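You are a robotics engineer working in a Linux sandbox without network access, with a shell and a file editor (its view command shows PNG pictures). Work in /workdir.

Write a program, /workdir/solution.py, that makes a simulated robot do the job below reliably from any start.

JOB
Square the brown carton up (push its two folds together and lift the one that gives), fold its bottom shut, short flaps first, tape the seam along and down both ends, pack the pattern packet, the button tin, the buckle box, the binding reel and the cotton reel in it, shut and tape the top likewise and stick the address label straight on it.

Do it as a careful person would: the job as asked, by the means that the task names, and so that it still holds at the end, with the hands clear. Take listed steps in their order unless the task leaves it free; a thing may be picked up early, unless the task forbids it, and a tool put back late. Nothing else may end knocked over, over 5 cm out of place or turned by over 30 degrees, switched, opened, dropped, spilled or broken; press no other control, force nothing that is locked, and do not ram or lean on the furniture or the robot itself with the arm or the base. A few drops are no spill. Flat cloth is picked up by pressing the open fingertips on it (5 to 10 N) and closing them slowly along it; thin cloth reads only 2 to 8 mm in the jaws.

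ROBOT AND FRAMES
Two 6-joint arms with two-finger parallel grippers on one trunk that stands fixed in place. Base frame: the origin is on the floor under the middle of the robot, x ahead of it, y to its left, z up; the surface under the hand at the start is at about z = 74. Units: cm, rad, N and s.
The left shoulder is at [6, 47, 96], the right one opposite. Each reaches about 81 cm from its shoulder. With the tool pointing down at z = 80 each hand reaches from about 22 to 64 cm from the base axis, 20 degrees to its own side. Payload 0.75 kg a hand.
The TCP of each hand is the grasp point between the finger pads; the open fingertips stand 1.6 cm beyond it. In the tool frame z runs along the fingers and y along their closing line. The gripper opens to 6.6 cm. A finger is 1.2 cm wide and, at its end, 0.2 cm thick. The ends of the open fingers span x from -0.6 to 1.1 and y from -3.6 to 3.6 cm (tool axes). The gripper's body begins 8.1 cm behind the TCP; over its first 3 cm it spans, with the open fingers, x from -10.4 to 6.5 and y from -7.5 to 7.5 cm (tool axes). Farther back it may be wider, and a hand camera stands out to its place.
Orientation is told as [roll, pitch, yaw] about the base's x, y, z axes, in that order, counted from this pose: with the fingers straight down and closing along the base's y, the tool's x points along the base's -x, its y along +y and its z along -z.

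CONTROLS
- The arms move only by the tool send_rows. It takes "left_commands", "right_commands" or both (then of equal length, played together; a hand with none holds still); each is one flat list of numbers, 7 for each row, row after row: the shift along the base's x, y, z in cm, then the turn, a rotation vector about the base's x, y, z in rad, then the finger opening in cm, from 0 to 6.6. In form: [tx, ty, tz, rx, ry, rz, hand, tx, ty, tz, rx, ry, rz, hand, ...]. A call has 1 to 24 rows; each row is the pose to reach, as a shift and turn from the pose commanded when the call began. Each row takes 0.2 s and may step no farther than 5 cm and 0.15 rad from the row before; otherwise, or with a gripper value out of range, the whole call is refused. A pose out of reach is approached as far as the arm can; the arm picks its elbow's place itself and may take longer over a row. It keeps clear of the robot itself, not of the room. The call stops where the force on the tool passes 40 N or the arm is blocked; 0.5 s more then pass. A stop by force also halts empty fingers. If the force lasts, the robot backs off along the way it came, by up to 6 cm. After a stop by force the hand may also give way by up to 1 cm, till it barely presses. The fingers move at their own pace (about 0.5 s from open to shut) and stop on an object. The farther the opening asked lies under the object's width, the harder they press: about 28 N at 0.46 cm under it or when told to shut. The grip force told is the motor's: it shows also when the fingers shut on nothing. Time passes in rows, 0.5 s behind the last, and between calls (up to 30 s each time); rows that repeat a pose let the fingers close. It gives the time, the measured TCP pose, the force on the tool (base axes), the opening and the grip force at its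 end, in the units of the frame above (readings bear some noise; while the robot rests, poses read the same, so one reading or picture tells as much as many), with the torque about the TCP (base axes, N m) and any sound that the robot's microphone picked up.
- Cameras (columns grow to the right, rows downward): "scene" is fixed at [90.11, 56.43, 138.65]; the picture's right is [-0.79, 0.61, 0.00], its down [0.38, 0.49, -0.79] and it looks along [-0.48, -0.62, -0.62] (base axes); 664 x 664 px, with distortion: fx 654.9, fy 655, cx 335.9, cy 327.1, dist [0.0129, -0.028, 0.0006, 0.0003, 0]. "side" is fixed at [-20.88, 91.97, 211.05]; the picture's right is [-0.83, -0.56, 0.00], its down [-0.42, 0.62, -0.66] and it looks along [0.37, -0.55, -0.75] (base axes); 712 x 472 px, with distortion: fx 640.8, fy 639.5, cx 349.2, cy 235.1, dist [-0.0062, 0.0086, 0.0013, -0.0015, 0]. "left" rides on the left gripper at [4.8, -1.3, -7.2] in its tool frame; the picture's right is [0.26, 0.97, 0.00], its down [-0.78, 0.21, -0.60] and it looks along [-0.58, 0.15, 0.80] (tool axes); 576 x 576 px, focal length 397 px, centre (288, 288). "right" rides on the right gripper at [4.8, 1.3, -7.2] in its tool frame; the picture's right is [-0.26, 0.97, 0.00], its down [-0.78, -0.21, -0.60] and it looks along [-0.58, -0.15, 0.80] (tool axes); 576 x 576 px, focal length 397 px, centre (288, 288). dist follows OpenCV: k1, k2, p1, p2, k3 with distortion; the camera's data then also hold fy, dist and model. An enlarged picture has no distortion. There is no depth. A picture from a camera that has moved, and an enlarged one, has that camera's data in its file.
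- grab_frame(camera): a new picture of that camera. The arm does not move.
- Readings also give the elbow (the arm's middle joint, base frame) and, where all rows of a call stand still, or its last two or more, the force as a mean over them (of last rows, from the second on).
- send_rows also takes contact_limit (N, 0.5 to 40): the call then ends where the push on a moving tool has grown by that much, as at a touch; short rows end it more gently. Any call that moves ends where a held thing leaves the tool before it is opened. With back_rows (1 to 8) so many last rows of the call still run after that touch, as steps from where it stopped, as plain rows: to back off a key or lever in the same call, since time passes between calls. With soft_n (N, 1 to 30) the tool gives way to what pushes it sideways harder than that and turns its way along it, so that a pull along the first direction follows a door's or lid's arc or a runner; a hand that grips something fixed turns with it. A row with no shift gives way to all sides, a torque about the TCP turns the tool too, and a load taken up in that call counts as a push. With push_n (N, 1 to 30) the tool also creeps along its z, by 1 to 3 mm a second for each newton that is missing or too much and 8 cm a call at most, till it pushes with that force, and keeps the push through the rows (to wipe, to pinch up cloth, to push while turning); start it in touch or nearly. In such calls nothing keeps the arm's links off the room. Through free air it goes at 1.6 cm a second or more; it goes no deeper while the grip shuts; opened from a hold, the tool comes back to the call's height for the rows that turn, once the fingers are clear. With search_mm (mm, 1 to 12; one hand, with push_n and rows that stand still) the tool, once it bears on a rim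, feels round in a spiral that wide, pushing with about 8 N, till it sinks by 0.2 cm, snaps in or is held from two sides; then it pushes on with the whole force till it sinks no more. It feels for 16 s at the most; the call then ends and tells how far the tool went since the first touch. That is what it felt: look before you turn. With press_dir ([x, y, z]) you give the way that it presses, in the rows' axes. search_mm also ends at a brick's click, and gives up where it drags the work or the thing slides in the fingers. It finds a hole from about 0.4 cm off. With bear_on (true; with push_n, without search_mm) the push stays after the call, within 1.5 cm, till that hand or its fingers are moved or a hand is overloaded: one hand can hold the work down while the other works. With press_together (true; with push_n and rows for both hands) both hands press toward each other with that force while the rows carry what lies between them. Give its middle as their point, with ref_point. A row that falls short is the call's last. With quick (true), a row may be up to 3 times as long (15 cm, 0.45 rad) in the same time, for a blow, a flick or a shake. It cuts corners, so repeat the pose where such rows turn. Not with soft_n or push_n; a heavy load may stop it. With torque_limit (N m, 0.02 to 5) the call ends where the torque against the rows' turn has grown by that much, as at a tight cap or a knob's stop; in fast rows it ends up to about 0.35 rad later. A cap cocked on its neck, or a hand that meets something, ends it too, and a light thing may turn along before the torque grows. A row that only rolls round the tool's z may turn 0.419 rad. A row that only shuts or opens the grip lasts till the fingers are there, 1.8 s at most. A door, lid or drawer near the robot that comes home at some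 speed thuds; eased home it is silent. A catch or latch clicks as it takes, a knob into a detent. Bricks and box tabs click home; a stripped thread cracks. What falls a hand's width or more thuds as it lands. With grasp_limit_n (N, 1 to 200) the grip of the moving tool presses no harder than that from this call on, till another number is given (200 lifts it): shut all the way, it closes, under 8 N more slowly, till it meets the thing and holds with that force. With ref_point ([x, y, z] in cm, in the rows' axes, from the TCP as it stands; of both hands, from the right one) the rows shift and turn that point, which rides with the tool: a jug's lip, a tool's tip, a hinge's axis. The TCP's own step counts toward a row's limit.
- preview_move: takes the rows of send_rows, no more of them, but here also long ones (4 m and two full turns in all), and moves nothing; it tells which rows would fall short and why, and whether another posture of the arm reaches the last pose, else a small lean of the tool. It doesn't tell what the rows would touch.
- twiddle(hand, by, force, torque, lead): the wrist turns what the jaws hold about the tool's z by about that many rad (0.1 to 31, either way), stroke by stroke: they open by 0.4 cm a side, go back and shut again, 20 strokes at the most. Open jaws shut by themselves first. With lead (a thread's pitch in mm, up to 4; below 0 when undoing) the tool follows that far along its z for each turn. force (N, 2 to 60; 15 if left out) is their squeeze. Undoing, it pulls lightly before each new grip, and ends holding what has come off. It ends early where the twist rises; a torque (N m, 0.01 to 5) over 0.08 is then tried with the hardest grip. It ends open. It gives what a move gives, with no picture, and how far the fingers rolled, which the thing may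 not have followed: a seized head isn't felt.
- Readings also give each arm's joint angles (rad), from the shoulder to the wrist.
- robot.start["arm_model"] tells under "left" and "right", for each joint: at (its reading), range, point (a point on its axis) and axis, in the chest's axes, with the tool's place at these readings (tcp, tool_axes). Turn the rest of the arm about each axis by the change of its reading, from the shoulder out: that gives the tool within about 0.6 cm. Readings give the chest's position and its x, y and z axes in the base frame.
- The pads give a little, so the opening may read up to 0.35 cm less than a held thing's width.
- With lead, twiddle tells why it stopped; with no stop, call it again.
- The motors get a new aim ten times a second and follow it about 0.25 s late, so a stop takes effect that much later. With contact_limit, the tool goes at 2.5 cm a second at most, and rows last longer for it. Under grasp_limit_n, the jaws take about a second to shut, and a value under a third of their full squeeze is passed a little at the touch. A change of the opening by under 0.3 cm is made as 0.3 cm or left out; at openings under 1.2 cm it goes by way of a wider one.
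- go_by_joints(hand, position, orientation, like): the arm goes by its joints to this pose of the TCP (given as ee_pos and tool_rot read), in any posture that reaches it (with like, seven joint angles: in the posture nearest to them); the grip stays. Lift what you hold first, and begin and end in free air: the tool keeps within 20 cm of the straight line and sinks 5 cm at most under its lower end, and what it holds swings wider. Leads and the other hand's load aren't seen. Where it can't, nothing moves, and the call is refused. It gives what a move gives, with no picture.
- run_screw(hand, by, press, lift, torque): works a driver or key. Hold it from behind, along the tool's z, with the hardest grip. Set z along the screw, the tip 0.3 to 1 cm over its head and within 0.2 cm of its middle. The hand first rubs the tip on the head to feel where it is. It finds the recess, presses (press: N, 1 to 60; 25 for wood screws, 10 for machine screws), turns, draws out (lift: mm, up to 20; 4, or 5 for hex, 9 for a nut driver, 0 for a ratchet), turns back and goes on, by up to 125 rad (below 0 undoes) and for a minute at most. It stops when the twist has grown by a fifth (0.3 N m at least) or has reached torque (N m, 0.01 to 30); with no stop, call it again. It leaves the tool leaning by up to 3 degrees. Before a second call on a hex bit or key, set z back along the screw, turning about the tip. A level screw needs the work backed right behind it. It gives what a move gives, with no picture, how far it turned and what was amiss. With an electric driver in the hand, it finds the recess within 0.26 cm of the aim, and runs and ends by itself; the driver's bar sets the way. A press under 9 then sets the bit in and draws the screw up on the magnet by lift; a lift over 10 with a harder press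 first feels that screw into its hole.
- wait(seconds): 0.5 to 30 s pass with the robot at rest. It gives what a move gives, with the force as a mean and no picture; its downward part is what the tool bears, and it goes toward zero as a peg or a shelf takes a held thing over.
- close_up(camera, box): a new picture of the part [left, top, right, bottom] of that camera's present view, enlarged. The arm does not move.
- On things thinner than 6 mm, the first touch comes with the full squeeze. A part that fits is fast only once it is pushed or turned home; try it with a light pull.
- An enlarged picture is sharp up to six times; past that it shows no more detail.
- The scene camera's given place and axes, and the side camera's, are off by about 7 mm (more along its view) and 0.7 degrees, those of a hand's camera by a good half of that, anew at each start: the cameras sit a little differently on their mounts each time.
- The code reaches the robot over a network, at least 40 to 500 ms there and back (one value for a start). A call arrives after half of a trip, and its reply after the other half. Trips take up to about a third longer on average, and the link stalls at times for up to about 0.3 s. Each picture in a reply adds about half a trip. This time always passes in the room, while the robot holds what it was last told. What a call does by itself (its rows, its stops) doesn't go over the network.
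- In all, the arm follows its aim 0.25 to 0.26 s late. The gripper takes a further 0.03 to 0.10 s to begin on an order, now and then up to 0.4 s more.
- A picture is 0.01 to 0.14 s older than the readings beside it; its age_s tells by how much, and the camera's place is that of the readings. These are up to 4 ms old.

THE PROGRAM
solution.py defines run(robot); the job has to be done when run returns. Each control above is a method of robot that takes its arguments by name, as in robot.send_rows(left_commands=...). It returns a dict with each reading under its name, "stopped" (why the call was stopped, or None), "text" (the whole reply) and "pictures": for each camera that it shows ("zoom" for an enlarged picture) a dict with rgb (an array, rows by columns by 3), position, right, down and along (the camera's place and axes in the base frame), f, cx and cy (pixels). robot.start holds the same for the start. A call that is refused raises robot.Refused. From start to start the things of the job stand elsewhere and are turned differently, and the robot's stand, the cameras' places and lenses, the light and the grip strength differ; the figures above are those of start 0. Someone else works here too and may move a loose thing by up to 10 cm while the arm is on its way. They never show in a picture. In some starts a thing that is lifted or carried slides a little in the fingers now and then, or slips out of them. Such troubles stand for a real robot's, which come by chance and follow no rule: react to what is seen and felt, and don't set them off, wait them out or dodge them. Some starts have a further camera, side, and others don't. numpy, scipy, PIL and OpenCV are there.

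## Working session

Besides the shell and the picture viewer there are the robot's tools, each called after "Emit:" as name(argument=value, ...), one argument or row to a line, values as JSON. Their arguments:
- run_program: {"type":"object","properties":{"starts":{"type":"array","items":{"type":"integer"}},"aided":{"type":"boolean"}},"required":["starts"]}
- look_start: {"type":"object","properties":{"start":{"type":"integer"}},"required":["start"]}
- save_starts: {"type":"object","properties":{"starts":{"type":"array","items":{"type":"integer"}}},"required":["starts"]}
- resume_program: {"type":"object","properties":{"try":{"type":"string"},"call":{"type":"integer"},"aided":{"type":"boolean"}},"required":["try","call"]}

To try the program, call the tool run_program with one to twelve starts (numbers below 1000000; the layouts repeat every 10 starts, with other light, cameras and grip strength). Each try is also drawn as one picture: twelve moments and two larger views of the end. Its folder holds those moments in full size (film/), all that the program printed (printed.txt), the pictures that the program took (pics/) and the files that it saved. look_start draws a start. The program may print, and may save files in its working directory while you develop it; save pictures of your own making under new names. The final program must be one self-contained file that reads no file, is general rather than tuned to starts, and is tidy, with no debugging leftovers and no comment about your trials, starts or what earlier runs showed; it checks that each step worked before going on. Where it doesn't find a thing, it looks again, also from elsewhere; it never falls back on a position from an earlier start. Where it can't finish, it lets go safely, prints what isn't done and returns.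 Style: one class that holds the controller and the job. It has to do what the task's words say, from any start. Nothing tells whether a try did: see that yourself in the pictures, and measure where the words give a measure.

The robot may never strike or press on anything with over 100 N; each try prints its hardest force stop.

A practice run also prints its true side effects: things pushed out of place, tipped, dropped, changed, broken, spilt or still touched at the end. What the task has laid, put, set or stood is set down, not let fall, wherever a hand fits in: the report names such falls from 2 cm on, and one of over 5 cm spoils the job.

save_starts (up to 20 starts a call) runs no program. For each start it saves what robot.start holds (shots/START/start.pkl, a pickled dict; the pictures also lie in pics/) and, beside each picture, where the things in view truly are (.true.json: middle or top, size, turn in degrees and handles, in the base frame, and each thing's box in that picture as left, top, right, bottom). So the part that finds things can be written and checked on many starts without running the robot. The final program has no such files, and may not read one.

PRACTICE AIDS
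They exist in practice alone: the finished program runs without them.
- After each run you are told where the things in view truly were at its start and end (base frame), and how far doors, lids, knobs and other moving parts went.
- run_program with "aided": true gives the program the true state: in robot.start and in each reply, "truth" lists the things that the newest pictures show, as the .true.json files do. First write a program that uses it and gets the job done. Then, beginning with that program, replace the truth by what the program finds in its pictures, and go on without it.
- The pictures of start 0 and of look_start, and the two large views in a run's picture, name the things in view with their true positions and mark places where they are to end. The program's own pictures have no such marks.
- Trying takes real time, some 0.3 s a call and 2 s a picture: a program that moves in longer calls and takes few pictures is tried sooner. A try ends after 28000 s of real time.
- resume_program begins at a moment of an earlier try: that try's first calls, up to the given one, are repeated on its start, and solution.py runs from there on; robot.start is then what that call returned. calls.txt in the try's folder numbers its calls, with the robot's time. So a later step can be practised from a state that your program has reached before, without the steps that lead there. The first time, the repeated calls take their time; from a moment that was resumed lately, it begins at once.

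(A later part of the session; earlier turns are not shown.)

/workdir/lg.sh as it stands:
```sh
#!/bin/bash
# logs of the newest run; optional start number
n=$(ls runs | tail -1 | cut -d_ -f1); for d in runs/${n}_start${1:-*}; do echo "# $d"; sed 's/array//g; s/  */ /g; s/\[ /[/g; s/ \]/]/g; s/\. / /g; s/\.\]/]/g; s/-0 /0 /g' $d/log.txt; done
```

```bash
cd /workdir && export PYTHONPATH=/workdir:$PYTHONPATH && time python3 dry.py 1 2 4 5 6 7 8 9 q 2>&1 | cut -c1-160 | grep -v -E "spread:|label:1604" | tail -60
```

```text
start 1
  calls 324 time 666
start 2
  call 180 put_in:1516  l: w59.7 room0.38 q4 1.14 jump0.13 q=[0.97, 0.84, 0.54, -0.05, 1.81, -0.62]
  call 181 put_in:1520  l: w59.7 room0.32 q4 1.36 jump0.09 q=[0.97, 0.9, 0.94, -0.05, 1.36, -0.58]
  calls 324 time 674
start 4
  call 152 put_in:1516  l: w59.7 room0.39 q4 0.97 jump0.15 q=[0.97, 0.84, 0.54, 0.06, 1.66, -0.59]
  call 153 put_in:1520  l: w59.7 room0.31 q4 1.16 jump0.09 q=[0.97, 0.91, 0.96, 0.07, 1.16, -0.64]
  calls 324 time 673
start 5
  calls 319 time 658
start 6
  call 141 put_in:1502  l: w59.9 room0.34 q4 1.27 jump0.25 q=[0.21, 0.77, 1.05, 0.11, 1.27, -1.29]
  calls 318 time 658
start 7
  calls 318 time 654
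start 8
  calls 324 time 671
start 9
  calls 325 time 677
real	0m32.340s
user	0m31.541s
sys	0m0.242s
```

Emit:
run_program(
  starts=[120,121,122,123,124,125,126,127,128,129,134,136],
  aided=true,
)

```text
start 120: the program ran to its end; ended at 266 s after 167 calls; force stops 2, the hardest at 48 N; side effects: kit carton front bottom is still touched; picture: runs/067_start120/film.png
truly, at the start (base frame, cm): brown carton middle [40.7, -2.8, 74.2], turned -97.0 degrees; pattern packet middle [46.2, 17.1, 75.9], turned -180.0 degrees; brown carton inside top [36.2, -2.3, 81.8], turned -97.0 degrees; button tin middle [51.3, 26.0, 76.1], turned 176.0 degrees; buckle box middle [42.3, 26.6, 76.0], turned 168.0 degrees; binding reel middle [51.9, 34.6, 76.0], turned 176.0 degrees; cotton reel middle [42.9, 35.2, 77.4], turned 176.0 degrees; address label middle [48.9, -53.2, 82.4], turned -94.0 degrees; goods board middle [46.9, 27.9, 74.4], turned 176.0 degrees; brown carton front bottom flap middle [31.8, -1.8, 74.2], turned to 0.0 degrees (shut 90.0, open 0.0); brown carton left bottom flap middle [32.6, 1.6, 74.8], turned to 0.0 degrees (shut 90.0, open 0.0); brown carton back bottom flap middle [30.1, -16.7, 75.1], turned to 0.0 degrees (shut 90.0, open 0.0); brown carton left wall middle [41.1, 0.6, 74.8], turned to 2.0 degrees (shut 90.0, open 0.0); brown carton back wall middle [39.0, -17.7, 75.1], turned to 178.0 degrees (shut 90.0, open 0.0); brown carton front top flap middle [49.5, -3.9, 74.2], turned to 0.0 degrees (shut 90.0, open 0.0); brown carton left top flap middle [49.5, -0.3, 74.8], turned to 0.0 degrees (shut 90.0, open 0.0)
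truly, at the end (base frame, cm): brown carton middle [39.1, 4.8, 87.0], turned -71.0 degrees; pattern packet middle [47.2, 21.3, 75.9], turned -178.0 degrees; brown carton inside top [46.2, 7.4, 91.6], turned -71.0 degrees; button tin middle [51.9, 30.3, 76.1], turned 178.0 degrees; buckle box middle [43.1, 30.7, 76.0], turned 170.0 degrees; binding reel middle [52.2, 38.9, 76.0], turned 178.0 degrees; cotton reel middle [43.4, 39.2, 77.4], turned 178.0 degrees; address label middle [48.9, -53.2, 82.4], turned -94.0 degrees; brown carton front bottom flap middle [38.7, 4.9, 95.9], turned to -1.6 degrees (shut 90.0, open 0.0); brown carton left bottom flap middle [42.9, 14.9, 95.5], turned to 1.8 degrees (shut 90.0, open 0.0); brown carton right bottom flap middle [50.2, -4.5, 95.5], turned to 25.6 degrees (shut 90.0, open 0.0); brown carton left wall middle [43.1, 14.9, 87.0], turned to 66.8 degrees (shut 90.0, open 0.0); brown carton back bottom flap middle [55.1, 4.4, 96.2], turned to -16.1 degrees (shut 90.0, open 0.0); brown carton right wall middle [50.3, -6.2, 87.4], turned to 66.8 degrees (shut 90.0, open 0.0); brown carton back wall middle [54.4, 3.9, 87.4], turned to 113.2 degrees (shut 90.0, open 0.0); brown carton front top flap middle [39.3, 4.7, 78.1], turned to -0.2 degrees (shut 90.0, open 0.0)
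truly, parts that move: brown carton front bottom flap turns from 90 (shut) to 0 (open) degrees: 0 at the start, -7 to 0.3 on the way, -1.6 at the end; brown carton left bottom flap turns from 90 (shut) to 0 (open) degrees: 0 at the start, 0 to 13.8 on the way, 1.8 at the end; brown carton back bottom flap turns from 90 (shut) to 0 (open) degrees: 0 at the start, -32.8 to 0 on the way, -16.1 at the end; brown carton left wall turns from 90 (shut) to 0 (open) degrees: 2 at the start, 2 to 135 on the way, 66.8 at the end; brown carton back wall turns from 90 (shut) to 0 (open) degrees: 178 at the start, 45 to 178 on the way, 113.2 at the end; brown carton front top flap turns from 90 (shut) to 0 (open) degrees: 0 at the start, -5 to 1.7 on the way, -0.2 at the end; brown carton left top flap turns from 90 (shut) to 0 (open) degrees: 0 at the start, 0 to 2 on the way, 1.2 at the end; brown carton back top flap turns from 90 (shut) to 0 (open) degrees: 0 at the start, 0 to 0.1 on the way, 0.1 at the end

start 121: the program ran to its end; ended at 889 s after 545 calls; force stops 0; side effects: none; picture: runs/067_start121/film.png
truly, at the start (base frame, cm): brown carton middle [44.7, -0.1, 74.2], turned -100.0 degrees; pattern packet middle [43.7, 30.0, 75.9], turned 135.0 degrees; brown carton inside top [40.3, 0.7, 81.8], turned -100.0 degrees; button tin middle [53.6, 32.7, 76.1], turned 131.0 degrees; buckle box middle [47.7, 39.5, 76.0], turned 123.0 degrees; binding reel middle [60.1, 38.3, 76.0], turned 131.0 degrees; cotton reel middle [54.2, 45.1, 77.4], turned 131.0 degrees; address label middle [51.3, -50.7, 82.4], turned -91.0 degrees; brown carton back bottom flap middle [33.3, -13.3, 75.1], turned to 0.0 degrees (shut 90.0, open 0.0); brown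 carton front bottom flap middle [35.9, 1.4, 74.2], turned to 0.0 degrees (shut 90.0, open 0.0); brown carton left bottom flap middle [36.9, 4.8, 74.8], turned to 0.0 degrees (shut 90.0, open 0.0); brown carton back wall middle [42.1, -14.9, 75.1], turned to 178.0 degrees (shut 90.0, open 0.0); goods board middle [51.9, 37.1, 74.4], turned 131.0 degrees; brown carton left wall middle [45.3, 3.4, 74.8], turned to 2.0 degrees (shut 90.0, open 0.0); brown carton back top flap middle [50.8, -16.4, 75.1], turned to 0.0 degrees (shut 90.0, open 0.0); brown carton front top flap middle [53.4, -1.6, 74.2], turned to 0.0 degrees (shut 90.0, open 0.0)
truly, at the end (base frame, cm): brown carton middle [41.4, 0.8, 79.2], turned -39.0 degrees; pattern packet middle [34.9, -3.7, 75.7], turned 142.0 degrees; brown carton inside top [36.6, -5.2, 74.8], turned -39.0 degrees; button tin middle [37.7, -6.2, 77.9], turned 139.0 degrees; buckle box middle [32.4, -2.0, 77.8], turned -38.0 degrees; binding reel middle [37.2, -6.1, 80.2], turned 138.0 degrees; cotton reel middle [41.8, -9.3, 77.2], turned 165.0 degrees; address label middle [35.1, -8.0, 84.5], turned -126.0 degrees; label feeder middle [54.0, -50.8, 78.6], turned -91.0 degrees; packing tool board middle [49.0, -43.9, 74.4], turned -91.0 degrees; red tape gun middle [49.2, -37.0, 77.8], turned 17.0 degrees; goods board middle [51.9, 37.1, 74.4], turned 131.0 degrees
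truly, parts that move: brown carton back bottom flap turns from 90 (shut) to 0 (open) degrees: 0 at the start, -6.6 to 90.3 on the way, 90 at the end; brown carton front bottom flap turns from 90 (shut) to 0 (open) degrees: 0 at the start, -1.8 to 90.3 on the way, 90 at the end; brown carton left bottom flap turns from 90 (shut) to 0 (open) degrees: 0 at the start, 0 to 127.7 on the way, 89.7 at the end; brown carton back wall turns from 90 (shut) to 0 (open) degrees: 178 at the start, 45 to 178 on the way, 91.1 at the end; brown carton left wall turns from 90 (shut) to 0 (open) degrees: 2 at the start, 2 to 135 on the way, 88.9 at the end; brown carton back top flap turns from 90 (shut) to 0 (open) degrees: 0 at the start, -42.3 to 90.4 on the way, 90.1 at the end; brown carton front top flap turns from 90 (shut) to 0 (open) degrees: 0 at the start, -39.9 to 90.3 on the way, 90.3 at the end; brown carton left top flap turns from 90 (shut) to 0 (open) degrees: 0 at the start, 0 to 128.3 on the way, 89.9 at the end

start 122: the program ran to its end; ended at 730 s after 373 calls; force stops 0; side effects: binding reel was dropped, not set down; binding reel was let fall 28 cm into its place; picture: runs/067_start122/film.png
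truly, at the start (base frame, cm): brown carton middle [33.8, 10.3, 74.2], turned -79.0 degrees; pattern packet middle [55.6, 39.4, 75.9], turned -146.0 degrees; brown carton inside top [29.4, 9.4, 81.8], turned -79.0 degrees; button tin middle [54.8, 49.6, 76.1], turned -150.0 degrees; buckle box middle [47.1, 45.0, 76.0], turned -158.0 degrees; binding reel middle [50.5, 57.0, 76.0], turned -150.0 degrees; cotton reel middle [42.7, 52.4, 77.4], turned -150.0 degrees; address label middle [42.4, -40.0, 82.4], turned -95.0 degrees; brown carton front bottom flap middle [25.1, 8.5, 74.2], turned to 0.0 degrees (shut 90.0, open 0.0); brown carton left bottom flap middle [24.8, 12.1, 74.8], turned to 0.0 degrees (shut 90.0, open 0.0); brown carton left wall middle [33.1, 13.7, 74.8], turned to 2.0 degrees (shut 90.0, open 0.0); brown carton back bottom flap middle [28.0, -6.2, 75.1], turned to 0.0 degrees (shut 90.0, open 0.0); brown carton back wall middle [36.7, -4.4, 75.1], turned to 178.0 degrees (shut 90.0, open 0.0); brown carton front top flap middle [42.5, 12.0, 74.2], turned to 0.0 degrees (shut 90.0, open 0.0); brown carton left top flap middle [41.5, 15.3, 74.8], turned to 0.0 degrees (shut 90.0, open 0.0); brown carton back top flap middle [45.4, -2.7, 75.1], turned to 0.0 degrees (shut 90.0, open 0.0)
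truly, at the end (base frame, cm): brown carton middle [46.6, -0.7, 79.2], turned -92.0 degrees; pattern packet middle [39.0, 1.8, 75.7], turned -92.0 degrees; brown carton inside top [39.0, -0.5, 74.8], turned -92.0 degrees; button tin middle [38.8, -2.4, 77.9], turned 149.0 degrees; buckle box middle [39.0, 3.9, 77.8], turned 88.0 degrees; binding reel middle [34.6, 41.2, 76.6], turned 130.0 degrees; cotton reel middle [42.6, 52.5, 77.4], turned -149.0 degrees; address label middle [42.4, -40.0, 82.4], turned -95.0 degrees; goods board middle [50.2, 48.7, 74.4], turned -150.0 degrees; brown carton left top flap middle [39.3, 10.4, 87.7], turned to 0.0 degrees (shut 90.0, open 0.0); label feeder middle [45.0, -40.2, 78.6], turned -95.0 degrees; brown carton left wall middle [39.3, 10.4, 79.2], turned to 87.4 degrees (shut 90.0, open 0.0); packing tool board middle [40.5, -33.0, 74.4], turned -95.0 degrees; brown carton front top flap middle [47.9, -0.8, 87.9], turned to -19.1 degrees (shut 90.0, open 0.0); carton leaflet middle [72.4, 4.1, 87.3], turned -83.0 degrees; red tape gun middle [41.0, -26.8, 77.8], turned 6.0 degrees
truly, parts that move: brown carton front bottom flap turns from 90 (shut) to 0 (open) degrees: 0 at the start, -1.1 to 90.4 on the way, 90.1 at the end; brown carton left bottom flap turns from 90 (shut) to 0 (open) degrees: 0 at the start, 0 to 127.2 on the way, 89.8 at the end; brown carton left wall turns from 90 (shut) to 0 (open) degrees: 2 at the start, 2 to 135 on the way, 87.4 at the end; brown carton back bottom flap turns from 90 (shut) to 0 (open) degrees: 0 at the start, -6.4 to 90.3 on the way, 90.1 at the end; brown carton back wall turns from 90 (shut) to 0 (open) degrees: 178 at the start, 45 to 178 on the way, 92.6 at the end;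 brown carton front top flap turns from 90 (shut) to 0 (open) degrees: 0 at the start, -42.8 to 7.7 on the way, -19.1 at the end; brown carton left top flap turns from 90 (shut) to 0 (open) degrees: 0 at the start, 0 to 0 on the way, 0 at the end; brown carton back top flap turns from 90 (shut) to 0 (open) degrees: 0 at the start, -46 to 1.1 on the way, -21 at the end

start 123: the program ran to its end; ended at 800 s after 530 calls; force stops 0; side effects: none; picture: runs/067_start123/film.png
truly, at the start (base frame, cm): brown carton middle [43.0, 3.5, 74.2], turned -90.0 degrees; pattern packet middle [67.8, 29.9, 75.9], turned -129.0 degrees; brown carton inside top [38.5, 3.5, 81.8], turned -90.0 degrees; button tin middle [64.1, 39.5, 76.1], turned -133.0 degrees; buckle box middle [58.0, 32.9, 76.0], turned -141.0 degrees; binding reel middle [57.9, 45.4, 76.0], turned -133.0 degrees; cotton reel middle [51.7, 38.8, 77.4], turned -133.0 degrees; address label middle [47.5, -45.8, 82.4], turned -90.0 degrees; brown carton back bottom flap middle [34.1, -11.5, 75.1], turned to 0.0 degrees (shut 90.0, open 0.0); brown carton front bottom flap middle [34.1, 3.5, 74.2], turned to 0.0 degrees (shut 90.0, open 0.0); brown carton left bottom flap middle [34.5, 7.0, 74.8], turned to 0.0 degrees (shut 90.0, open 0.0); brown carton right bottom flap middle [34.5, -15.0, 74.4], turned to -0.0 degrees (shut 90.0, open 0.0); brown carton back wall middle [43.0, -11.5, 75.1], turned to 178.0 degrees (shut 90.0, open 0.0); goods board middle [59.9, 37.3, 74.4], turned -133.0 degrees; brown carton left wall middle [43.0, 7.0, 74.8], turned to 2.0 degrees (shut 90.0, open 0.0); brown carton right wall middle [43.0, -15.0, 74.4], turned to 2.0 degrees (shut 90.0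, open 0.0)
truly, at the end (base frame, cm): brown carton middle [40.5, 2.5, 79.2], turned -36.0 degrees; pattern packet middle [33.8, -2.5, 75.7], turned 145.0 degrees; brown carton inside top [35.9, -3.7, 74.8], turned -36.0 degrees; button tin middle [37.0, -5.1, 77.9], turned -124.0 degrees; buckle box middle [31.5, -1.1, 77.8], turned -36.0 degrees; binding reel middle [36.6, -4.9, 80.2], turned -154.0 degrees; cotton reel middle [41.3, -7.9, 77.2], turned -94.0 degrees; address label middle [33.9, -6.3, 84.5], turned -127.0 degrees; label feeder middle [50.1, -45.8, 78.6], turned -90.0 degrees; packing tool board middle [45.0, -39.0, 74.4], turned -90.0 degrees; red tape gun middle [45.2, -32.6, 77.8], turned 13.0 degrees
truly, parts that move: brown carton back bottom flap turns from 90 (shut) to 0 (open) degrees: 0 at the start, -6.3 to 90.3 on the way, 90 at the end; brown carton front bottom flap turns from 90 (shut) to 0 (open) degrees: 0 at the start, -2.7 to 90.3 on the way, 90 at the end; brown carton left bottom flap turns from 90 (shut) to 0 (open) degrees: 0 at the start, 0 to 127.1 on the way, 89.7 at the end; brown carton right bottom flap turns from 90 (shut) to 0 (open) degrees: -0 at the start, -0 to 127.9 on the way, 89.7 at the end; brown carton back wall turns from 90 (shut) to 0 (open) degrees: 178 at the start, 45 to 178 on the way, 91.2 at the end; brown carton left wall turns from 90 (shut) to 0 (open) degrees: 2 at the start, 2 to 135 on the way, 88.8 at the end; brown carton right wall turns from 90 (shut) to 0 (open) degrees: 2 at the start, 2 to 135 on the way, 88.8 at the end; brown carton left top flap turns from 90 (shut) to 0 (open) degrees: 0 at the start, 0 to 128.7 on the way, 90 at the end

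start 124: the program ran to its end; ended at 582 s after 394 calls; force stops 0; side effects: none; picture: runs/067_start124/film.png
truly, at the start (base frame, cm): brown carton middle [42.8, 3.5, 74.2], turned -68.0 degrees; pattern packet middle [40.3, 42.8, 75.9], turned 75.0 degrees; brown carton inside top [38.7, 1.8, 81.8], turned -68.0 degrees; button tin middle [47.6, 35.6, 76.1], turned 71.0 degrees; buckle box middle [50.5, 44.1, 76.0], turned 63.0 degrees; binding reel middle [55.7, 32.8, 76.0], turned 71.0 degrees; cotton reel middle [58.6, 41.3, 77.4], turned 71.0 degrees; address label middle [48.9, -46.9, 82.4], turned -93.0 degrees; brown carton front bottom flap middle [34.6, 0.2, 74.2], turned to 0.0 degrees (shut 90.0, open 0.0); brown carton left bottom flap middle [33.6, 3.6, 74.8], turned to 0.0 degrees (shut 90.0, open 0.0); brown carton back bottom flap middle [40.1, -13.7, 75.1], turned to 0.0 degrees (shut 90.0, open 0.0); brown carton left wall middle [41.5, 6.7, 74.8], turned to 2.0 degrees (shut 90.0, open 0.0); brown carton back wall middle [48.4, -10.5, 75.1], turned to 178.0 degrees (shut 90.0, open 0.0); brown carton left top flap middle [49.4, 9.9, 74.8], turned to 0.0 degrees (shut 90.0, open 0.0); brown carton front top flap middle [51.1, 6.7, 74.2], turned to 0.0 degrees (shut 90.0, open 0.0); goods board middle [50.5, 39.3, 74.4], turned 71.0 degrees
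truly, at the end (base frame, cm): brown carton middle [46.5, 0.2, 79.2], turned -91.0 degrees; pattern packet middle [38.8, 2.6, 75.7], turned 89.0 degrees; button tin middle [38.6, -1.0, 77.9], turned 26.0 degrees; buckle box middle [38.5, 5.1, 77.8], turned 89.0 degrees; binding reel middle [38.6, -1.1, 80.2], turned 26.0 degrees; cotton reel middle [38.5, -6.7, 77.2], turned 39.0 degrees; address label middle [48.9, -46.9, 82.4], turned -93.0 degrees; label feeder middle [51.5, -47.0, 78.6], turned -93.0 degrees; packing tool board middle [46.7, -40.0, 74.4], turned -93.0 degrees; red tape gun middle [46.8, -33.8, 77.8], turned 9.0 degrees; goods board middle [50.5, 39.3, 74.4], turned 71.0 degrees
truly, parts that move: brown carton front bottom flap turns from 90 (shut) to 0 (open) degrees: 0 at the start, -2.5 to 90.3 on the way, 90.1 at the end; brown carton left bottom flap turns from 90 (shut) to 0 (open) degrees: 0 at the start, 0 to 126.4 on the way, 89.8 at the end; brown carton back bottom flap turns from 90 (shut) to 0 (open) degrees: 0 at the start, -5.8 to 90.3 on the way, 90 at the end; brown carton left wall turns from 90 (shut) to 0 (open) degrees: 2 at the start, 2 to 135 on the way, 87.4 at the end; brown carton back wall turns from 90 (shut) to 0 (open) degrees: 178 at the start, 45 to 178 on the way, 92.6 at the end; brown carton left top flap turns from 90 (shut) to 0 (open) degrees: 0 at the start, 0 to 128.4 on the way, 72.9 at the end; brown carton front top flap turns from 90 (shut) to 0 (open) degrees: 0 at the start, -40.5 to 1.6 on the way, -17.3 at the end; brown carton back top flap turns from 90 (shut) to 0 (open) degrees: 0 at the start, -41.1 to 2.8 on the way, -17.7 at the end

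start 125: the program ran to its end; ended at 796 s after 528 calls; force stops 0; side effects: none; picture: runs/067_start125/film.png
truly, at the start (base frame, cm): brown carton middle [37.2, 15.5, 74.2], turned -90.0 degrees; pattern packet middle [43.7, 44.4, 75.9], turned 98.0 degrees; brown carton inside top [32.7, 15.5, 81.8], turned -90.0 degrees; button tin middle [53.2, 40.4, 76.1], turned 94.0 degrees; buckle box middle [52.6, 49.4, 76.0], turned 86.0 degrees; binding reel middle [61.7, 41.0, 76.0], turned 94.0 degrees; cotton reel middle [61.2, 50.0, 77.4], turned 94.0 degrees; address label middle [51.3, -39.7, 82.4], turned -91.0 degrees; brown carton back bottom flap middle [28.2, 0.5, 75.1], turned to 0.0 degrees (shut 90.0, open 0.0); brown carton back wall middle [37.1, 0.5, 75.1], turned to 178.0 degrees (shut 90.0, open 0.0); brown carton front bottom flap middle [28.3, 15.5, 74.2], turned to 0.0 degrees (shut 90.0, open 0.0); brown carton back top flap middle [46.0, 0.4, 75.1], turned to 0.0 degrees (shut 90.0, open 0.0); brown carton left bottom flap middle [28.7, 19.0, 74.8], turned to 0.0 degrees (shut 90.0, open 0.0); brown carton left wall middle [37.2, 19.0, 74.8], turned to 2.0 degrees (shut 90.0, open 0.0); goods board middle [54.5, 45.0, 74.4], turned 94.0 degrees; brown carton front top flap middle [46.1, 15.4, 74.2], turned to 0.0 degrees (shut 90.0, open 0.0)
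truly, at the end (base frame, cm): brown carton middle [44.2, 1.0, 79.2], turned -29.0 degrees; pattern packet middle [38.2, -4.5, 75.7], turned 152.0 degrees; brown carton inside top [40.4, -5.7, 74.8], turned -29.0 degrees; button tin middle [41.9, -6.5, 77.9], turned 125.0 degrees; buckle box middle [36.2, -3.4, 77.8], turned 151.0 degrees; binding reel middle [41.2, -6.2, 80.2], turned 110.0 degrees; cotton reel middle [47.0, -9.1, 77.2], turned 108.0 degrees; address label middle [39.1, -8.0, 84.5], turned -119.0 degrees; label feeder middle [53.9, -39.8, 78.6], turned -91.0 degrees; goods board middle [54.5, 45.0, 74.4], turned 94.0 degrees; packing tool board middle [48.8, -32.9, 74.4], turned -91.0 degrees; red tape gun middle [49.2, -28.1, 77.8], turned 4.0 degrees
truly, parts that move: brown carton back bottom flap turns from 90 (shut) to 0 (open) degrees: 0 at the start, -6 to 90.3 on the way, 90 at the end; brown carton back wall turns from 90 (shut) to 0 (open) degrees: 178 at the start, 45 to 178 on the way, 91 at the end; brown carton front bottom flap turns from 90 (shut) to 0 (open) degrees: 0 at the start, -2.4 to 90.4 on the way, 90 at the end; brown carton back top flap turns from 90 (shut) to 0 (open) degrees: 0 at the start, -42.8 to 90.4 on the way, 90.1 at the end; brown carton left bottom flap turns from 90 (shut) to 0 (open) degrees: 0 at the start, 0 to 127 on the way, 89.7 at the end; brown carton left wall turns from 90 (shut) to 0 (open) degrees: 2 at the start, 2 to 135 on the way, 89 at the end; brown carton front top flap turns from 90 (shut) to 0 (open) degrees: 0 at the start, -39.5 to 90.3 on the way, 90.3 at the end; brown carton left top flap turns from 90 (shut) to 0 (open) degrees: 0 at the start, 0 to 128.8 on the way, 89.9 at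 the end

start 126: the program ran to its end; ended at 888 s after 529 calls; force stops 0; side effects: none; picture: runs/067_start126/film.png
truly, at the start (base frame, cm): brown carton middle [45.3, 10.4, 74.2], turned -87.0 degrees; pattern packet middle [59.3, 35.2, 75.9], turned -84.0 degrees; brown carton inside top [40.8, 10.2, 81.8], turned -87.0 degrees; button tin middle [50.0, 39.4, 76.1], turned -88.0 degrees; buckle box middle [50.3, 30.4, 76.0], turned -96.0 degrees; binding reel middle [41.4, 39.1, 76.0], turned -88.0 degrees; cotton reel middle [41.7, 30.1, 77.4], turned -88.0 degrees; address label middle [54.8, -41.4, 82.4], turned -86.0 degrees; brown carton back bottom flap middle [37.2, -5.1, 75.1], turned to 0.0 degrees (shut 90.0, open 0.0); brown carton front bottom flap middle [36.4, 9.9, 74.2], turned to 0.0 degrees (shut 90.0, open 0.0); brown carton back wall middle [46.1, -4.6, 75.1], turned to 178.0 degrees (shut 90.0, open 0.0); brown carton left bottom flap middle [36.6, 13.4, 74.8], turned to 0.0 degrees (shut 90.0, open 0.0); brown carton left wall middle [45.1, 13.9, 74.8], turned to 2.0 degrees (shut 90.0, open 0.0); brown carton back top flap middle [55.0, -4.1, 75.1], turned to 0.0 degrees (shut 90.0, open 0.0); brown carton front top flap middle [54.1, 10.9, 74.2], turned to 0.0 degrees (shut 90.0, open 0.0); brown carton left top flap middle [53.6, 14.4, 74.8], turned to 0.0 degrees (shut 90.0, open 0.0)
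truly, at the end (base frame, cm): brown carton middle [44.2, 0.3, 79.2], turned -29.0 degrees; pattern packet middle [38.2, -5.1, 75.7], turned -28.0 degrees; button tin middle [41.8, -7.1, 77.9], turned -71.0 degrees; buckle box middle [36.0, -4.2, 77.8], turned -28.0 degrees; binding reel middle [41.4, -7.2, 80.2], turned -71.0 degrees; cotton reel middle [46.6, -9.8, 77.2], turned 18.0 degrees; address label middle [39.8, -9.2, 84.5], turned -119.0 degrees; goods board middle [48.5, 34.8, 74.4], turned -88.0 degrees; label feeder middle [57.6, -41.2, 78.6], turned -86.0 degrees; packing tool board middle [52.1, -34.7, 74.4], turned -86.0 degrees
truly, parts that move: brown carton back bottom flap turns from 90 (shut) to 0 (open) degrees: 0 at the start, -5.9 to 90.3 on the way, 90 at the end; brown carton front bottom flap turns from 90 (shut) to 0 (open) degrees: 0 at the start, -3 to 90.3 on the way, 90 at the end; brown carton back wall turns from 90 (shut) to 0 (open) degrees: 178 at the start, 45 to 178 on the way, 91.1 at the end; brown carton left bottom flap turns from 90 (shut) to 0 (open) degrees: 0 at the start, 0 to 126.8 on the way, 89.7 at the end; brown carton left wall turns from 90 (shut) to 0 (open) degrees: 2 at the start, 2 to 135 on the way, 88.9 at the end; brown carton back top flap turns from 90 (shut) to 0 (open) degrees: 0 at the start, -41.7 to 90.4 on the way, 90.2 at the end; brown carton front top flap turns from 90 (shut) to 0 (open) degrees: 0 at the start, -41.3 to 90.3 on the way, 90.3 at the end; brown carton left top flap turns from 90 (shut) to 0 (open) degrees: 0 at the start, 0 to 128.6 on the way, 90 at the end

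start 127: the program ran to its end; ended at 421 s after 251 calls; force stops 0; side effects: kit carton back bottom is still touched; kit carton front bottom is still touched; picture: runs/067_start127/film.png
truly, at the start (base frame, cm): brown carton middle [39.0, 0.1, 74.2], turned -99.0 degrees; pattern packet middle [54.8, 49.2, 75.9], turned -7.0 degrees; brown carton inside top [34.6, 0.8, 81.8], turned -99.0 degrees; button tin middle [48.7, 41.0, 76.1], turned -11.0 degrees; buckle box middle [57.6, 39.4, 76.0], turned -19.0 degrees; binding reel middle [47.2, 32.6, 76.0], turned -11.0 degrees; cotton reel middle [56.0, 30.9, 77.4], turned -11.0 degrees; address label middle [46.8, -48.1, 82.4], turned -90.0 degrees; brown carton back bottom flap middle [27.9, -13.3, 75.1], turned to 0.0 degrees (shut 90.0, open 0.0); goods board middle [52.9, 38.6, 74.4], turned -11.0 degrees; brown carton front bottom flap middle [30.2, 1.5, 74.2], turned to 0.0 degrees (shut 90.0, open 0.0); brown carton back wall middle [36.7, -14.7, 75.1], turned to 178.0 degrees (shut 90.0, open 0.0); brown carton right bottom flap middle [27.8, -16.9, 74.4], turned to -0.0 degrees (shut 90.0, open 0.0); brown carton left bottom flap middle [31.1, 4.9, 74.8], turned to 0.0 degrees (shut 90.0, open 0.0); brown carton right wall middle [36.1, -18.2, 74.4], turned to 2.0 degrees (shut 90.0, open 0.0); brown carton left wall middle [39.5, 3.6, 74.8], turned to 2.0 degrees (shut 90.0, open 0.0)
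truly, at the end (base frame, cm): brown carton middle [35.0, -12.9, 86.6], turned -28.0 degrees; pattern packet middle [54.8, 49.2, 75.9], turned -7.0 degrees; brown carton inside top [38.6, -6.1, 91.1], turned -28.0 degrees; button tin middle [48.7, 41.0, 76.1], turned -11.0 degrees; buckle box middle [57.6, 39.4, 76.0], turned -19.0 degrees; binding reel middle [47.2, 32.6, 76.0], turned -11.0 degrees; cotton reel middle [56.0, 30.9, 77.4], turned -11.0 degrees; address label middle [46.8, -48.1, 82.4], turned -90.0 degrees; brown carton left bottom flap middle [32.3, -2.9, 91.3], turned to 90.0 degrees (shut 90.0, open 0.0); brown carton front bottom flap middle [36.8, -9.5, 91.7], turned to 90.3 degrees (shut 90.0, open 0.0); brown carton left wall middle [29.0, -1.0, 86.6], turned to 87.4 degrees (shut 90.0, open 0.0); brown carton back bottom flap middle [41.0, -3.0, 91.7], turned to 90.3 degrees (shut 90.0, open 0.0); brown carton back wall middle [42.8, 0.3, 86.6], turned to 92.6 degrees (shut 90.0, open 0.0); brown carton right bottom flap middle [45.4, -9.7, 91.3], turned to 90.0 degrees (shut 90.0, open 0.0); brown carton left top flap middle [29.1, -1.0, 78.1], turned to 0.0 degrees (shut 90.0, open 0.0); brown carton front top flap middle [35.0, -12.7, 77.8], turned to 2.6 degrees (shut 90.0, open 0.0)
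truly, parts that move: brown carton back bottom flap turns from 90 (shut) to 0 (open) degrees: 0 at the start, -6.3 to 90.3 on the way, 90.3 at the end; brown carton front bottom flap turns from 90 (shut) to 0 (open) degrees: 0 at the start, -0.5 to 90.3 on the way, 90.3 at the end; brown carton back wall turns from 90 (shut) to 0 (open) degrees: 178 at the start, 45 to 178 on the way, 92.6 at the end; brown carton right bottom flap turns from 90 (shut) to 0 (open) degrees: -0 at the start, -0 to 128 on the way, 90 at the end; brown carton left bottom flap turns from 90 (shut) to 0 (open) degrees: 0 at the start, 0 to 127 on the way, 90 at the end; brown carton right wall turns from 90 (shut) to 0 (open) degrees: 2 at the start, 2 to 135 on the way, 87.4 at the end; brown carton left wall turns from 90 (shut) to 0 (open) degrees: 2 at the start, 2 to 135 on the way, 87.4 at the end; brown carton left top flap turns from 90 (shut) to 0 (open) degrees: 0 at the start, 0 to 0 on the way, 0 at the end

start 128: the program ran to its end; ended at 878 s after 526 calls; force stops 0; side effects: none; picture: runs/067_start128/film.png
truly, at the start (base frame, cm): brown carton middle [38.6, 11.7, 74.2], turned -83.0 degrees; pattern packet middle [55.4, 38.2, 75.9], turned -105.0 degrees; brown carton inside top [34.1, 11.1, 81.8], turned -83.0 degrees; button tin middle [48.2, 45.4, 76.1], turned -109.0 degrees; buckle box middle [45.3, 36.9, 76.0], turned -117.0 degrees; binding reel middle [40.0, 48.2, 76.0], turned -109.0 degrees; cotton reel middle [37.1, 39.7, 77.4], turned -109.0 degrees; address label middle [47.0, -39.5, 82.4], turned -89.0 degrees; brown carton back bottom flap middle [31.6, -4.3, 75.1], turned to 0.0 degrees (shut 90.0, open 0.0);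 brown carton back wall middle [40.4, -3.2, 75.1], turned to 178.0 degrees (shut 90.0, open 0.0); brown carton right bottom flap middle [32.4, -7.7, 74.4], turned to -0.0 degrees (shut 90.0, open 0.0); brown carton right wall middle [40.8, -6.7, 74.4], turned to 2.0 degrees (shut 90.0, open 0.0); brown carton front bottom flap middle [29.7, 10.6, 74.2], turned to 0.0 degrees (shut 90.0, open 0.0); brown carton back top flap middle [49.2, -2.1, 75.1], turned to 0.0 degrees (shut 90.0, open 0.0); brown carton left bottom flap middle [29.7, 14.1, 74.8], turned to 0.0 degrees (shut 90.0, open 0.0); brown carton right top flap middle [49.3, -5.7, 74.4], turned to -0.0 degrees (shut 90.0, open 0.0)
truly, at the end (base frame, cm): brown carton middle [40.4, 1.6, 79.2], turned -35.0 degrees; pattern packet middle [34.0, -3.5, 75.7], turned -34.0 degrees; brown carton inside top [36.0, -4.7, 74.8], turned -35.0 degrees; button tin middle [37.0, -5.5, 77.9], turned -114.0 degrees; buckle box middle [31.9, -2.0, 77.8], turned -34.0 degrees; binding reel middle [36.9, -5.4, 80.2], turned -98.0 degrees; cotton reel middle [42.1, -8.8, 77.2], turned -6.0 degrees; address label middle [34.3, -7.7, 84.5], turned -125.0 degrees; label feeder middle [49.6, -39.4, 78.6], turned -89.0 degrees; goods board middle [45.2, 41.7, 74.4], turned -109.0 degrees; packing tool board middle [44.4, -32.7, 74.4], turned -89.0 degrees; red tape gun middle [43.9, -26.8, 77.8], turned 11.0 degrees
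truly, parts that move: brown carton back bottom flap turns from 90 (shut) to 0 (open) degrees: 0 at the start, -5.9 to 90.3 on the way, 90 at the end; brown carton back wall turns from 90 (shut) to 0 (open) degrees: 178 at the start, 45 to 178 on the way, 91 at the end; brown carton right bottom flap turns from 90 (shut) to 0 (open) degrees: -0 at the start, -0 to 127 on the way, 89.7 at the end; brown carton right wall turns from 90 (shut) to 0 (open) degrees: 2 at the start, 2 to 135 on the way, 89 at the end; brown carton front bottom flap turns from 90 (shut) to 0 (open) degrees: 0 at the start, -1.6 to 90.3 on the way, 90 at the end; brown carton back top flap turns from 90 (shut) to 0 (open) degrees: 0 at the start, -41.7 to 90.4 on the way, 90.1 at the end; brown carton left bottom flap turns from 90 (shut) to 0 (open) degrees: 0 at the start, 0 to 126.9 on the way, 89.7 at the end; brown carton right top flap turns from 90 (shut) to 0 (open) degrees: -0 at the start, -0 to 124.5 on the way, 89.9 at the end

start 129: the program ran to its end; ended at 631 s after 399 calls; force stops 0; side effects: none; picture: runs/067_start129/film.png
truly, at the start (base frame, cm): brown carton middle [39.8, -5.5, 74.2], turned -107.0 degrees; pattern packet middle [45.8, 25.9, 75.9], turned 138.0 degrees; brown carton inside top [35.5, -4.3, 81.8], turned -107.0 degrees; button tin middle [55.6, 29.1, 76.1], turned 134.0 degrees; buckle box middle [49.3, 35.6, 76.0], turned 126.0 degrees; binding reel middle [61.7, 35.1, 76.0], turned 134.0 degrees; cotton reel middle [55.5, 41.5, 77.4], turned 134.0 degrees; address label middle [46.0, -55.3, 82.4], turned -91.0 degrees; brown carton front bottom flap middle [31.3, -3.0, 74.2], turned to 0.0 degrees (shut 90.0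, open 0.0); brown carton left bottom flap middle [32.7, 0.3, 74.8], turned to 0.0 degrees (shut 90.0, open 0.0); brown carton left wall middle [40.8, -2.2, 74.8], turned to 2.0 degrees (shut 90.0, open 0.0); brown carton back wall middle [35.5, -19.9, 75.1], turned to 178.0 degrees (shut 90.0, open 0.0); brown carton back bottom flap middle [27.0, -17.3, 75.1], turned to 0.0 degrees (shut 90.0, open 0.0); brown carton right bottom flap middle [26.3, -20.8, 74.4], turned to -0.0 degrees (shut 90.0, open 0.0); brown carton front top flap middle [48.3, -8.1, 74.2], turned to 0.0 degrees (shut 90.0, open 0.0); brown carton left top flap middle [48.9, -4.6, 74.8], turned to 0.0 degrees (shut 90.0, open 0.0)
truly, at the end (base frame, cm): brown carton middle [47.5, -0.8, 79.2], turned -91.0 degrees; pattern packet middle [39.9, 1.5, 75.7], turned 88.0 degrees; brown carton inside top [39.8, -0.6, 74.8], turned -91.0 degrees; button tin middle [39.6, -2.3, 77.9], turned 102.0 degrees; buckle box middle [39.9, 4.1, 77.8], turned 88.0 degrees; binding reel middle [39.7, -1.9, 80.2], turned 88.0 degrees; cotton reel middle [39.4, -7.4, 77.2], turned 118.0 degrees; address label middle [46.0, -55.3, 82.4], turned -91.0 degrees; label feeder middle [48.6, -55.3, 78.6], turned -91.0 degrees; red tape gun middle [43.6, -42.0, 77.8], turned 10.0 degrees; packing tool board middle [43.6, -48.4, 74.4], turned -91.0 degrees; goods board middle [53.6, 33.4, 74.4], turned 134.0 degrees
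truly, parts that move: brown carton front bottom flap turns from 90 (shut) to 0 (open) degrees: 0 at the start, -1.3 to 90.4 on the way, 90.1 at the end; brown carton left bottom flap turns from 90 (shut) to 0 (open) degrees: 0 at the start, 0 to 127.1 on the way, 89.8 at the end; brown carton left wall turns from 90 (shut) to 0 (open) degrees: 2 at the start, 2 to 135 on the way, 88 at the end; brown carton back wall turns from 90 (shut) to 0 (open) degrees: 178 at the start, 45 to 178 on the way, 92 at the end; brown carton back bottom flap turns from 90 (shut) to 0 (open) degrees: 0 at the start, -6.4 to 90.3 on the way, 90.1 at the end; brown carton right bottom flap turns from 90 (shut) to 0 (open) degrees: -0 at the start, -0 to 127.4 on the way, 89.7 at the end; brown carton front top flap turns from 90 (shut) to 0 (open) degrees: 0 at the start, -38.4 to 8 on the way, -16 at the end; brown carton left top flap turns from 90 (shut) to 0 (open) degrees: 0 at the start, 0 to 128.7 on the way, 73.5 at the end

start 134: the program ran to its end; ended at 818 s after 546 calls; force stops 0; side effects: none; picture: runs/067_start134/film.png
truly, at the start (base frame, cm): brown carton middle [42.8, 3.5, 74.2], turned -68.0 degrees; pattern packet middle [40.3, 42.8, 75.9], turned 75.0 degrees; brown carton inside top [38.7, 1.8, 81.8], turned -68.0 degrees; button tin middle [47.5, 35.6, 76.1], turned 71.0 degrees; buckle box middle [50.5, 44.1, 76.0], turned 63.0 degrees; binding reel middle [55.7, 32.8, 76.0], turned 71.0 degrees; cotton reel middle [58.6, 41.3, 77.4], turned 71.0 degrees; address label middle [48.9, -46.9, 82.4], turned -93.0 degrees; brown carton left bottom flap middle [33.6, 3.6, 74.8], turned to 0.0 degrees (shut 90.0, open 0.0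); brown carton front bottom flap middle [34.6, 0.2, 74.2], turned to 0.0 degrees (shut 90.0, open 0.0); brown carton left wall middle [41.5, 6.8, 74.8], turned to 2.0 degrees (shut 90.0, open 0.0); brown carton back bottom flap middle [40.1, -13.7, 75.1], turned to 0.0 degrees (shut 90.0, open 0.0); brown carton back wall middle [48.4, -10.4, 75.1], turned to 178.0 degrees (shut 90.0, open 0.0); brown carton left top flap middle [49.4, 9.9, 74.8], turned to 0.0 degrees (shut 90.0, open 0.0); brown carton front top flap middle [51.1, 6.8, 74.2], turned to 0.0 degrees (shut 90.0, open 0.0); goods board middle [50.5, 39.3, 74.4], turned 71.0 degrees
truly, at the end (base frame, cm): brown carton middle [40.5, 2.1, 79.2], turned -34.0 degrees; pattern packet middle [34.1, -2.8, 75.7], turned 147.0 degrees; brown carton inside top [36.2, -4.2, 74.8], turned -34.0 degrees; button tin middle [37.4, -5.2, 77.9], turned 82.0 degrees; buckle box middle [32.0, -1.5, 77.8], turned 147.0 degrees; binding reel middle [37.1, -5.1, 80.2], turned 82.0 degrees; cotton reel middle [42.1, -8.3, 77.2], turned 95.0 degrees; address label middle [34.4, -6.7, 84.5], turned -125.0 degrees; label feeder middle [51.5, -47.0, 78.6], turned -93.0 degrees; packing tool board middle [46.7, -40.0, 74.4], turned -93.0 degrees; red tape gun middle [47.3, -33.8, 77.8], turned 10.0 degrees; goods board middle [50.5, 39.3, 74.4], turned 71.0 degrees
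truly, parts that move: brown carton left bottom flap turns from 90 (shut) to 0 (open) degrees: 0 at the start, 0 to 126.9 on the way, 89.7 at the end; brown carton front bottom flap turns from 90 (shut) to 0 (open) degrees: 0 at the start, -2 to 90.3 on the way, 90 at the end; brown carton left wall turns from 90 (shut) to 0 (open) degrees: 2 at the start, 2 to 135 on the way, 89 at the end; brown carton back bottom flap turns from 90 (shut) to 0 (open) degrees: 0 at the start, -6.6 to 90.3 on the way, 90 at the end; brown carton back wall turns from 90 (shut) to 0 (open) degrees: 178 at the start, 45 to 178 on the way, 91 at the end; brown carton left top flap turns from 90 (shut) to 0 (open) degrees: 0 at the start, 0 to 128.7 on the way, 89.9 at the end; brown carton front top flap turns from 90 (shut) to 0 (open) degrees: 0 at the start, -38.3 to 90.3 on the way, 90.2 at the end; brown carton back top flap turns from 90 (shut) to 0 (open) degrees: 0 at the start, -40.3 to 90.4 on the way, 90.1 at the end

start 136: the program ran to its end; ended at 537 s after 356 calls; force stops 0; side effects: button tin was dropped, not set down; button tin was let fall 11 cm into its place; picture: runs/067_start136/film.png
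truly, at the start (base frame, cm): brown carton middle [45.3, 10.4, 74.2], turned -87.0 degrees; pattern packet middle [59.3, 35.2, 75.9], turned -84.0 degrees; brown carton inside top [40.8, 10.1, 81.8], turned -87.0 degrees; button tin middle [50.0, 39.4, 76.1], turned -88.0 degrees; buckle box middle [50.3, 30.4, 76.0], turned -96.0 degrees; binding reel middle [41.4, 39.1, 76.0], turned -88.0 degrees; cotton reel middle [41.7, 30.1, 77.4], turned -88.0 degrees; address label middle [54.8, -41.4, 82.4], turned -86.0 degrees; brown carton back bottom flap middle [37.2, -5.1, 75.1], turned to 0.0 degrees (shut 90.0, open 0.0); brown carton front bottom flap middle [36.4, 9.9, 74.2], turned to 0.0 degrees (shut 90.0, open 0.0); brown carton back wall middle [46.1, -4.6, 75.1], turned to 178.0 degrees (shut 90.0, open 0.0); brown carton left bottom flap middle [36.6, 13.4, 74.8], turned to 0.0 degrees (shut 90.0, open 0.0); brown carton left wall middle [45.1, 13.9, 74.8], turned to 2.0 degrees (shut 90.0, open 0.0); brown carton back top flap middle [55.0, -4.1, 75.1], turned to 0.0 degrees (shut 90.0, open 0.0); brown carton front top flap middle [54.2, 10.9, 74.2], turned to 0.0 degrees (shut 90.0, open 0.0); brown carton left top flap middle [53.6, 14.3, 74.8], turned to 0.0 degrees (shut 90.0, open 0.0)
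truly, at the end (base frame, cm): brown carton middle [46.9, -1.1, 79.2], turned -93.0 degrees; pattern packet middle [39.3, 1.6, 75.7], turned -93.0 degrees; button tin middle [52.3, 36.4, 76.1], turned -46.0 degrees; buckle box middle [49.6, 29.5, 76.0], turned -97.0 degrees; binding reel middle [41.4, 39.1, 76.0], turned -88.0 degrees; cotton reel middle [41.7, 30.1, 77.4], turned -88.0 degrees; address label middle [54.8, -41.4, 82.4], turned -86.0 degrees; goods board middle [48.6, 34.8, 74.4], turned -88.0 degrees; brown carton left top flap middle [39.8, 10.1, 87.7], turned to 0.0 degrees (shut 90.0, open 0.0); brown carton left wall middle [39.8, 10.1, 79.2], turned to 87.4 degrees (shut 90.0, open 0.0); brown carton left bottom flap middle [39.7, 6.3, 74.6], turned to 89.9 degrees (shut 90.0, open 0.0); carton leaflet middle [79.5, 11.7, 87.3], turned -91.0 degrees; brown carton front top flap middle [48.0, -1.2, 88.0], turned to -16.2 degrees (shut 90.0, open 0.0); brown carton front bottom flap middle [43.1, -0.9, 74.2], turned to 90.2 degrees (shut 90.0, open 0.0); brown carton back bottom flap middle [35.3, -1.2, 74.2], turned to 90.1 degrees (shut 90.0, open 0.0); brown carton back wall middle [31.5, -1.0, 79.2], turned to 92.6 degrees (shut 90.0, open 0.0)
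truly, parts that move: brown carton back bottom flap turns from 90 (shut) to 0 (open) degrees: 0 at the start, -6.2 to 90.3 on the way, 90.1 at the end; brown carton front bottom flap turns from 90 (shut) to 0 (open) degrees: 0 at the start, -1.8 to 90.3 on the way, 90.2 at the end; brown carton back wall turns from 90 (shut) to 0 (open) degrees: 178 at the start, 45 to 178 on the way, 92.6 at the end; brown carton left bottom flap turns from 90 (shut) to 0 (open) degrees: 0 at the start, 0 to 127.2 on the way, 89.9 at the end; brown carton left wall turns from 90 (shut) to 0 (open) degrees: 2 at the start, 2 to 135 on the way, 87.4 at the end; brown carton back top flap turns from 90 (shut) to 0 (open) degrees: 0 at the start, -39.5 to 2.5 on the way, -16.6 at the end; brown carton front top flap turns from 90 (shut) to 0 (open) degrees: 0 at the start, -38.4 to 5.8 on the way, -16.2 at the end; brown carton left top flap turns from 90 (shut) to 0 (open) degrees: 0 at the start, 0 to 0 on the way, 0 at the end
```

```bash
cd /workdir; cp -r src old/src067; ./lg.sh | grep -E "^# |TROUBLE|!!|== .*end|#[0-9]+ tape|#[0-9]+ lifted w" | grep -v "heard:snap" | cut -c1-220
```

```text
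# runs/067_start120
 !! #96 fold_short:1065 stopped in row 3 (right hand): the force on the tool passed its limit at 48 N (the reading
 !! #110 fold_short:1065 stopped in row 4 (right hand): the force on the tool passed its limit at 45 N (the reading
TROUBLE fold the bottom shut Trouble('a short flap does not stay folded') ['fold_bottom:1173']
# runs/067_start121
== #163 tape the bottom t266 real632
#230 tape heard True
#238 tape [([1.6, 1.6, 1.7]), ([10.3, 10.4, 10.6, 10.5, 10.7, 10.5, 10.4, 10.6, 10.3, 10 , 10.4, 9.6, 10.2, 10.4, 10.2, 10.5, 10]), ([8.4, 7.2, 7.9])]
== #431 tape the top t696 real1590
#499 tape heard True
#507 tape [([1.8, 1.8, 1.9]), ([10.4, 10 , 10.3, 10.1, 10.2, 10.6, 10.2, 10.2, 9.9, 10 , 9.9, 10 , 9.5, 10 , 9.7, 10.1, 10.7]), ([9.1, 9.3, 9.8])]
#522 lifted white 0.00
== #545 end t888 real2109
# runs/067_start122
== #179 tape the bottom t343 real851
#245 tape heard True
#253 tape [([1.6, 1.7, 1.9]), ([8.3, 8.2, 8.6, 8.3, 8.9, 8.2, 8.5, 8.7, 8.1, 8.3, 8.4, 8.6, 8.9, 9.1, 8.3, 8.8, 8.7]), ([11.6, 11.3, 10.8])]
 !! #365 find:774 heard:thud
TROUBLE pack the goods Trouble('the binding reel is not to be seen') ['pack:1539', 'put_in:1500', 'find:776']
# runs/067_start123
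== #150 tape the bottom t228 real585
#214 tape heard True
#222 tape [([2.8, 2.4, 2.1]), ([9 , 9.1, 9.1, 9.2, 8.8, 8.3, 8.5, 7.8, 7.1, 7.4, 7.2, 3.6, 8.2, 8.5, 8.2, 7.8, 8]), ([9.5, 9.1, 7.6])]
== #415 tape the top t625 real1582
#483 tape heard True
#491 tape [([2.4, 2.6, 2.5]), ([8.9, 9.3, 9 , 9.4, 9.1, 9.4, 9.6, 8.5, 8 , 8.1, 8.4, 8 , 8.1, 7.5, 7.6, 7.2, 7.7]), ([7.3, 7.4, 5.8])]
#507 lifted white 0.00
== #530 end t800 real2087
# runs/067_start124
== #152 tape the bottom t230 real535
#218 tape heard True
#226 tape [([2.3, 2.3, 2.1]), ([9.5, 9.5, 9.8, 9.1, 9 , 9.3, 9.4, 9.5, 7.9, 7.4, 7.8, 8.9, 8.9, 9.1, 8.7, 7.9, 9]), ([12.7, 12.4, 12.7])]
TROUBLE shut the top Trouble('the short flaps do not stay folded') ['shut_top:1555']
# runs/067_start125
== #156 tape the bottom t241 real564
#222 tape heard True
#230 tape [([1.6, 1.4, 0.1]), ([9.6, 9.5, 9.6, 9.8, 9.6, 9.4, 9.2, 9.1, 9.7, 9.1, 8.8, 8.6, 9.5, 8.8, 8.9, 9.1, 8.7]), ([12.1, 12.7, 12.2])]
== #412 tape the top t619 real1416
#480 tape heard True
#488 tape [([1.5, 1.7, 1.7]), ([9.8, 9.3, 9.3, 9.5, 9.8, 9.9, 9.9, 9.8, 9.4, 9.4, 10 , 9.2, 9 , 8.5, 8.9, 8.6, 8.1]), ([7.9, 6.4, 5.7])]
#504 lifted white 0.00
== #528 end t796 real1884
# runs/067_start126
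== #150 tape the bottom t249 real584
#215 tape heard True
#223 tape [([2.5, 2.5, 2.3]), ([8.5, 8.2, 8.4, 7.9, 7.4, 7 , 6.2, 2.1, 2.1, 2.2, 1.9, 7.5, 8 , 8.4, 7.3, 7.6, 7.3]), ([5.9, 5.5, 5.8])]
== #416 tape the top t692 real1558
#481 tape heard True
#489 tape [([1.9, 1.9, 1.7]), ([8.1, 8.3, 8.5, 8.4, 8.4, 8.1, 8 , 8 , 7.7, 7.8, 7.5, 1.7, 8.4, 7.4, 7.8, 8.3, 8]), ([13.3, 12.6, 8.2])]
#505 lifted white 0.00
== #529 end t887 real2059
# runs/067_start127
== #151 tape the bottom t253 real638
#167 TROUBLE in pass the tape gun is not in the hand as it should be
#183 tape heard False
#201 TROUBLE in pass the tape gun is not in the hand as it should be
#217 tape heard False
#235 TROUBLE in pass the tape gun is not in the hand as it should be
#251 tape heard False
TROUBLE tape the bottom Trouble('the tape does not cover the seam and both ends') ['tape:1401']
# runs/067_start128
== #159 tape the bottom t263 real592
#222 tape heard True
#230 tape [([2.7, 2.4, 2.3]), ([8.8, 8.7, 9.1, 9.2, 9.1, 8.9, 8.3, 8.6, 8.4, 3.9, 3.7, 3.8, 8.6, 8.4, 8.4, 8.4, 8.3]), ([10.4, 10 , 9.5])]
== #411 tape the top t683 real1540
#478 tape heard True
#486 tape [([1.9, 1.9, 2]), ([8.9, 9.1, 9.6, 9.3, 9.1, 9.3, 8.8, 8.5, 8.6, 5.4, 5.2, 8.4, 9 , 8.6, 8.4, 8.7, 8.3]), ([9.5, 8.4, 7.6])]
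#502 lifted white 0.00
== #526 end t877 real2051
# runs/067_start129
== #150 tape the bottom t248 real593
#217 tape heard True
#225 tape [([6 , 5.9, 6.4]), ([9.4, 9.6, 9.3, 9.9, 10 , 9.4, 9.6, 9.7, 9.3, 9.4, 9.7, 9.8, 9.8, 9.8, 9.5, 9.4, 9.3]), ([10.2, 9.7, 9.8])]
TROUBLE shut the top Trouble('the short flaps do not stay folded') ['shut_top:1555']
# runs/067_start134
== #179 tape the bottom t271 real671
#243 tape heard True
#251 tape [([2.3, 2.2, 2.1]), ([9.3, 9.3, 10 , 9.3, 9.2, 8.9, 8.1, 9.1, 8.6, 8.1, 8.1, 8.8, 9.4, 9.3, 8.5, 8.7, 8.2]), ([10.8, 12.4, 11.3])]
== #431 tape the top t642 real1523
#497 tape heard True
#505 tape [([2 , 2 , 2.1]), ([9.1, 9 , 8.8, 9.3, 9.2, 9.2, 9.2, 8.4, 8.4, 8.1, 8.2, 9.2, 8.2, 8.6, 7.9, 8 , 8.2]), ([10.2, 8.5, 9.5])]
#523 lifted white 0.00
== #546 end t818 real1991
# runs/067_start136
== #163 tape the bottom t246 real623
#228 tape heard True
#236 tape [([2 , 1.8, 1.9]), ([9.6, 9.4, 10.3, 9.9, 9.8, 9.8, 9.6, 9.9, 9.4, 9.7, 10.1, 9.7, 9.9, 9.5, 9.4, 9.4, 9.5]), ([10.7, 10.2, 10])]
 !! #300 put_in:1512 stopped in row 4 (left hand): the held thing left the tool; the commanded pose is now the 
 !! #336 put_in:1516 stopped in row 4 (left hand): the held thing left the tool; the commanded pose is now the 
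TROUBLE pack the goods Trouble('the button tin does not get into the carton') ['pack:1542']
```

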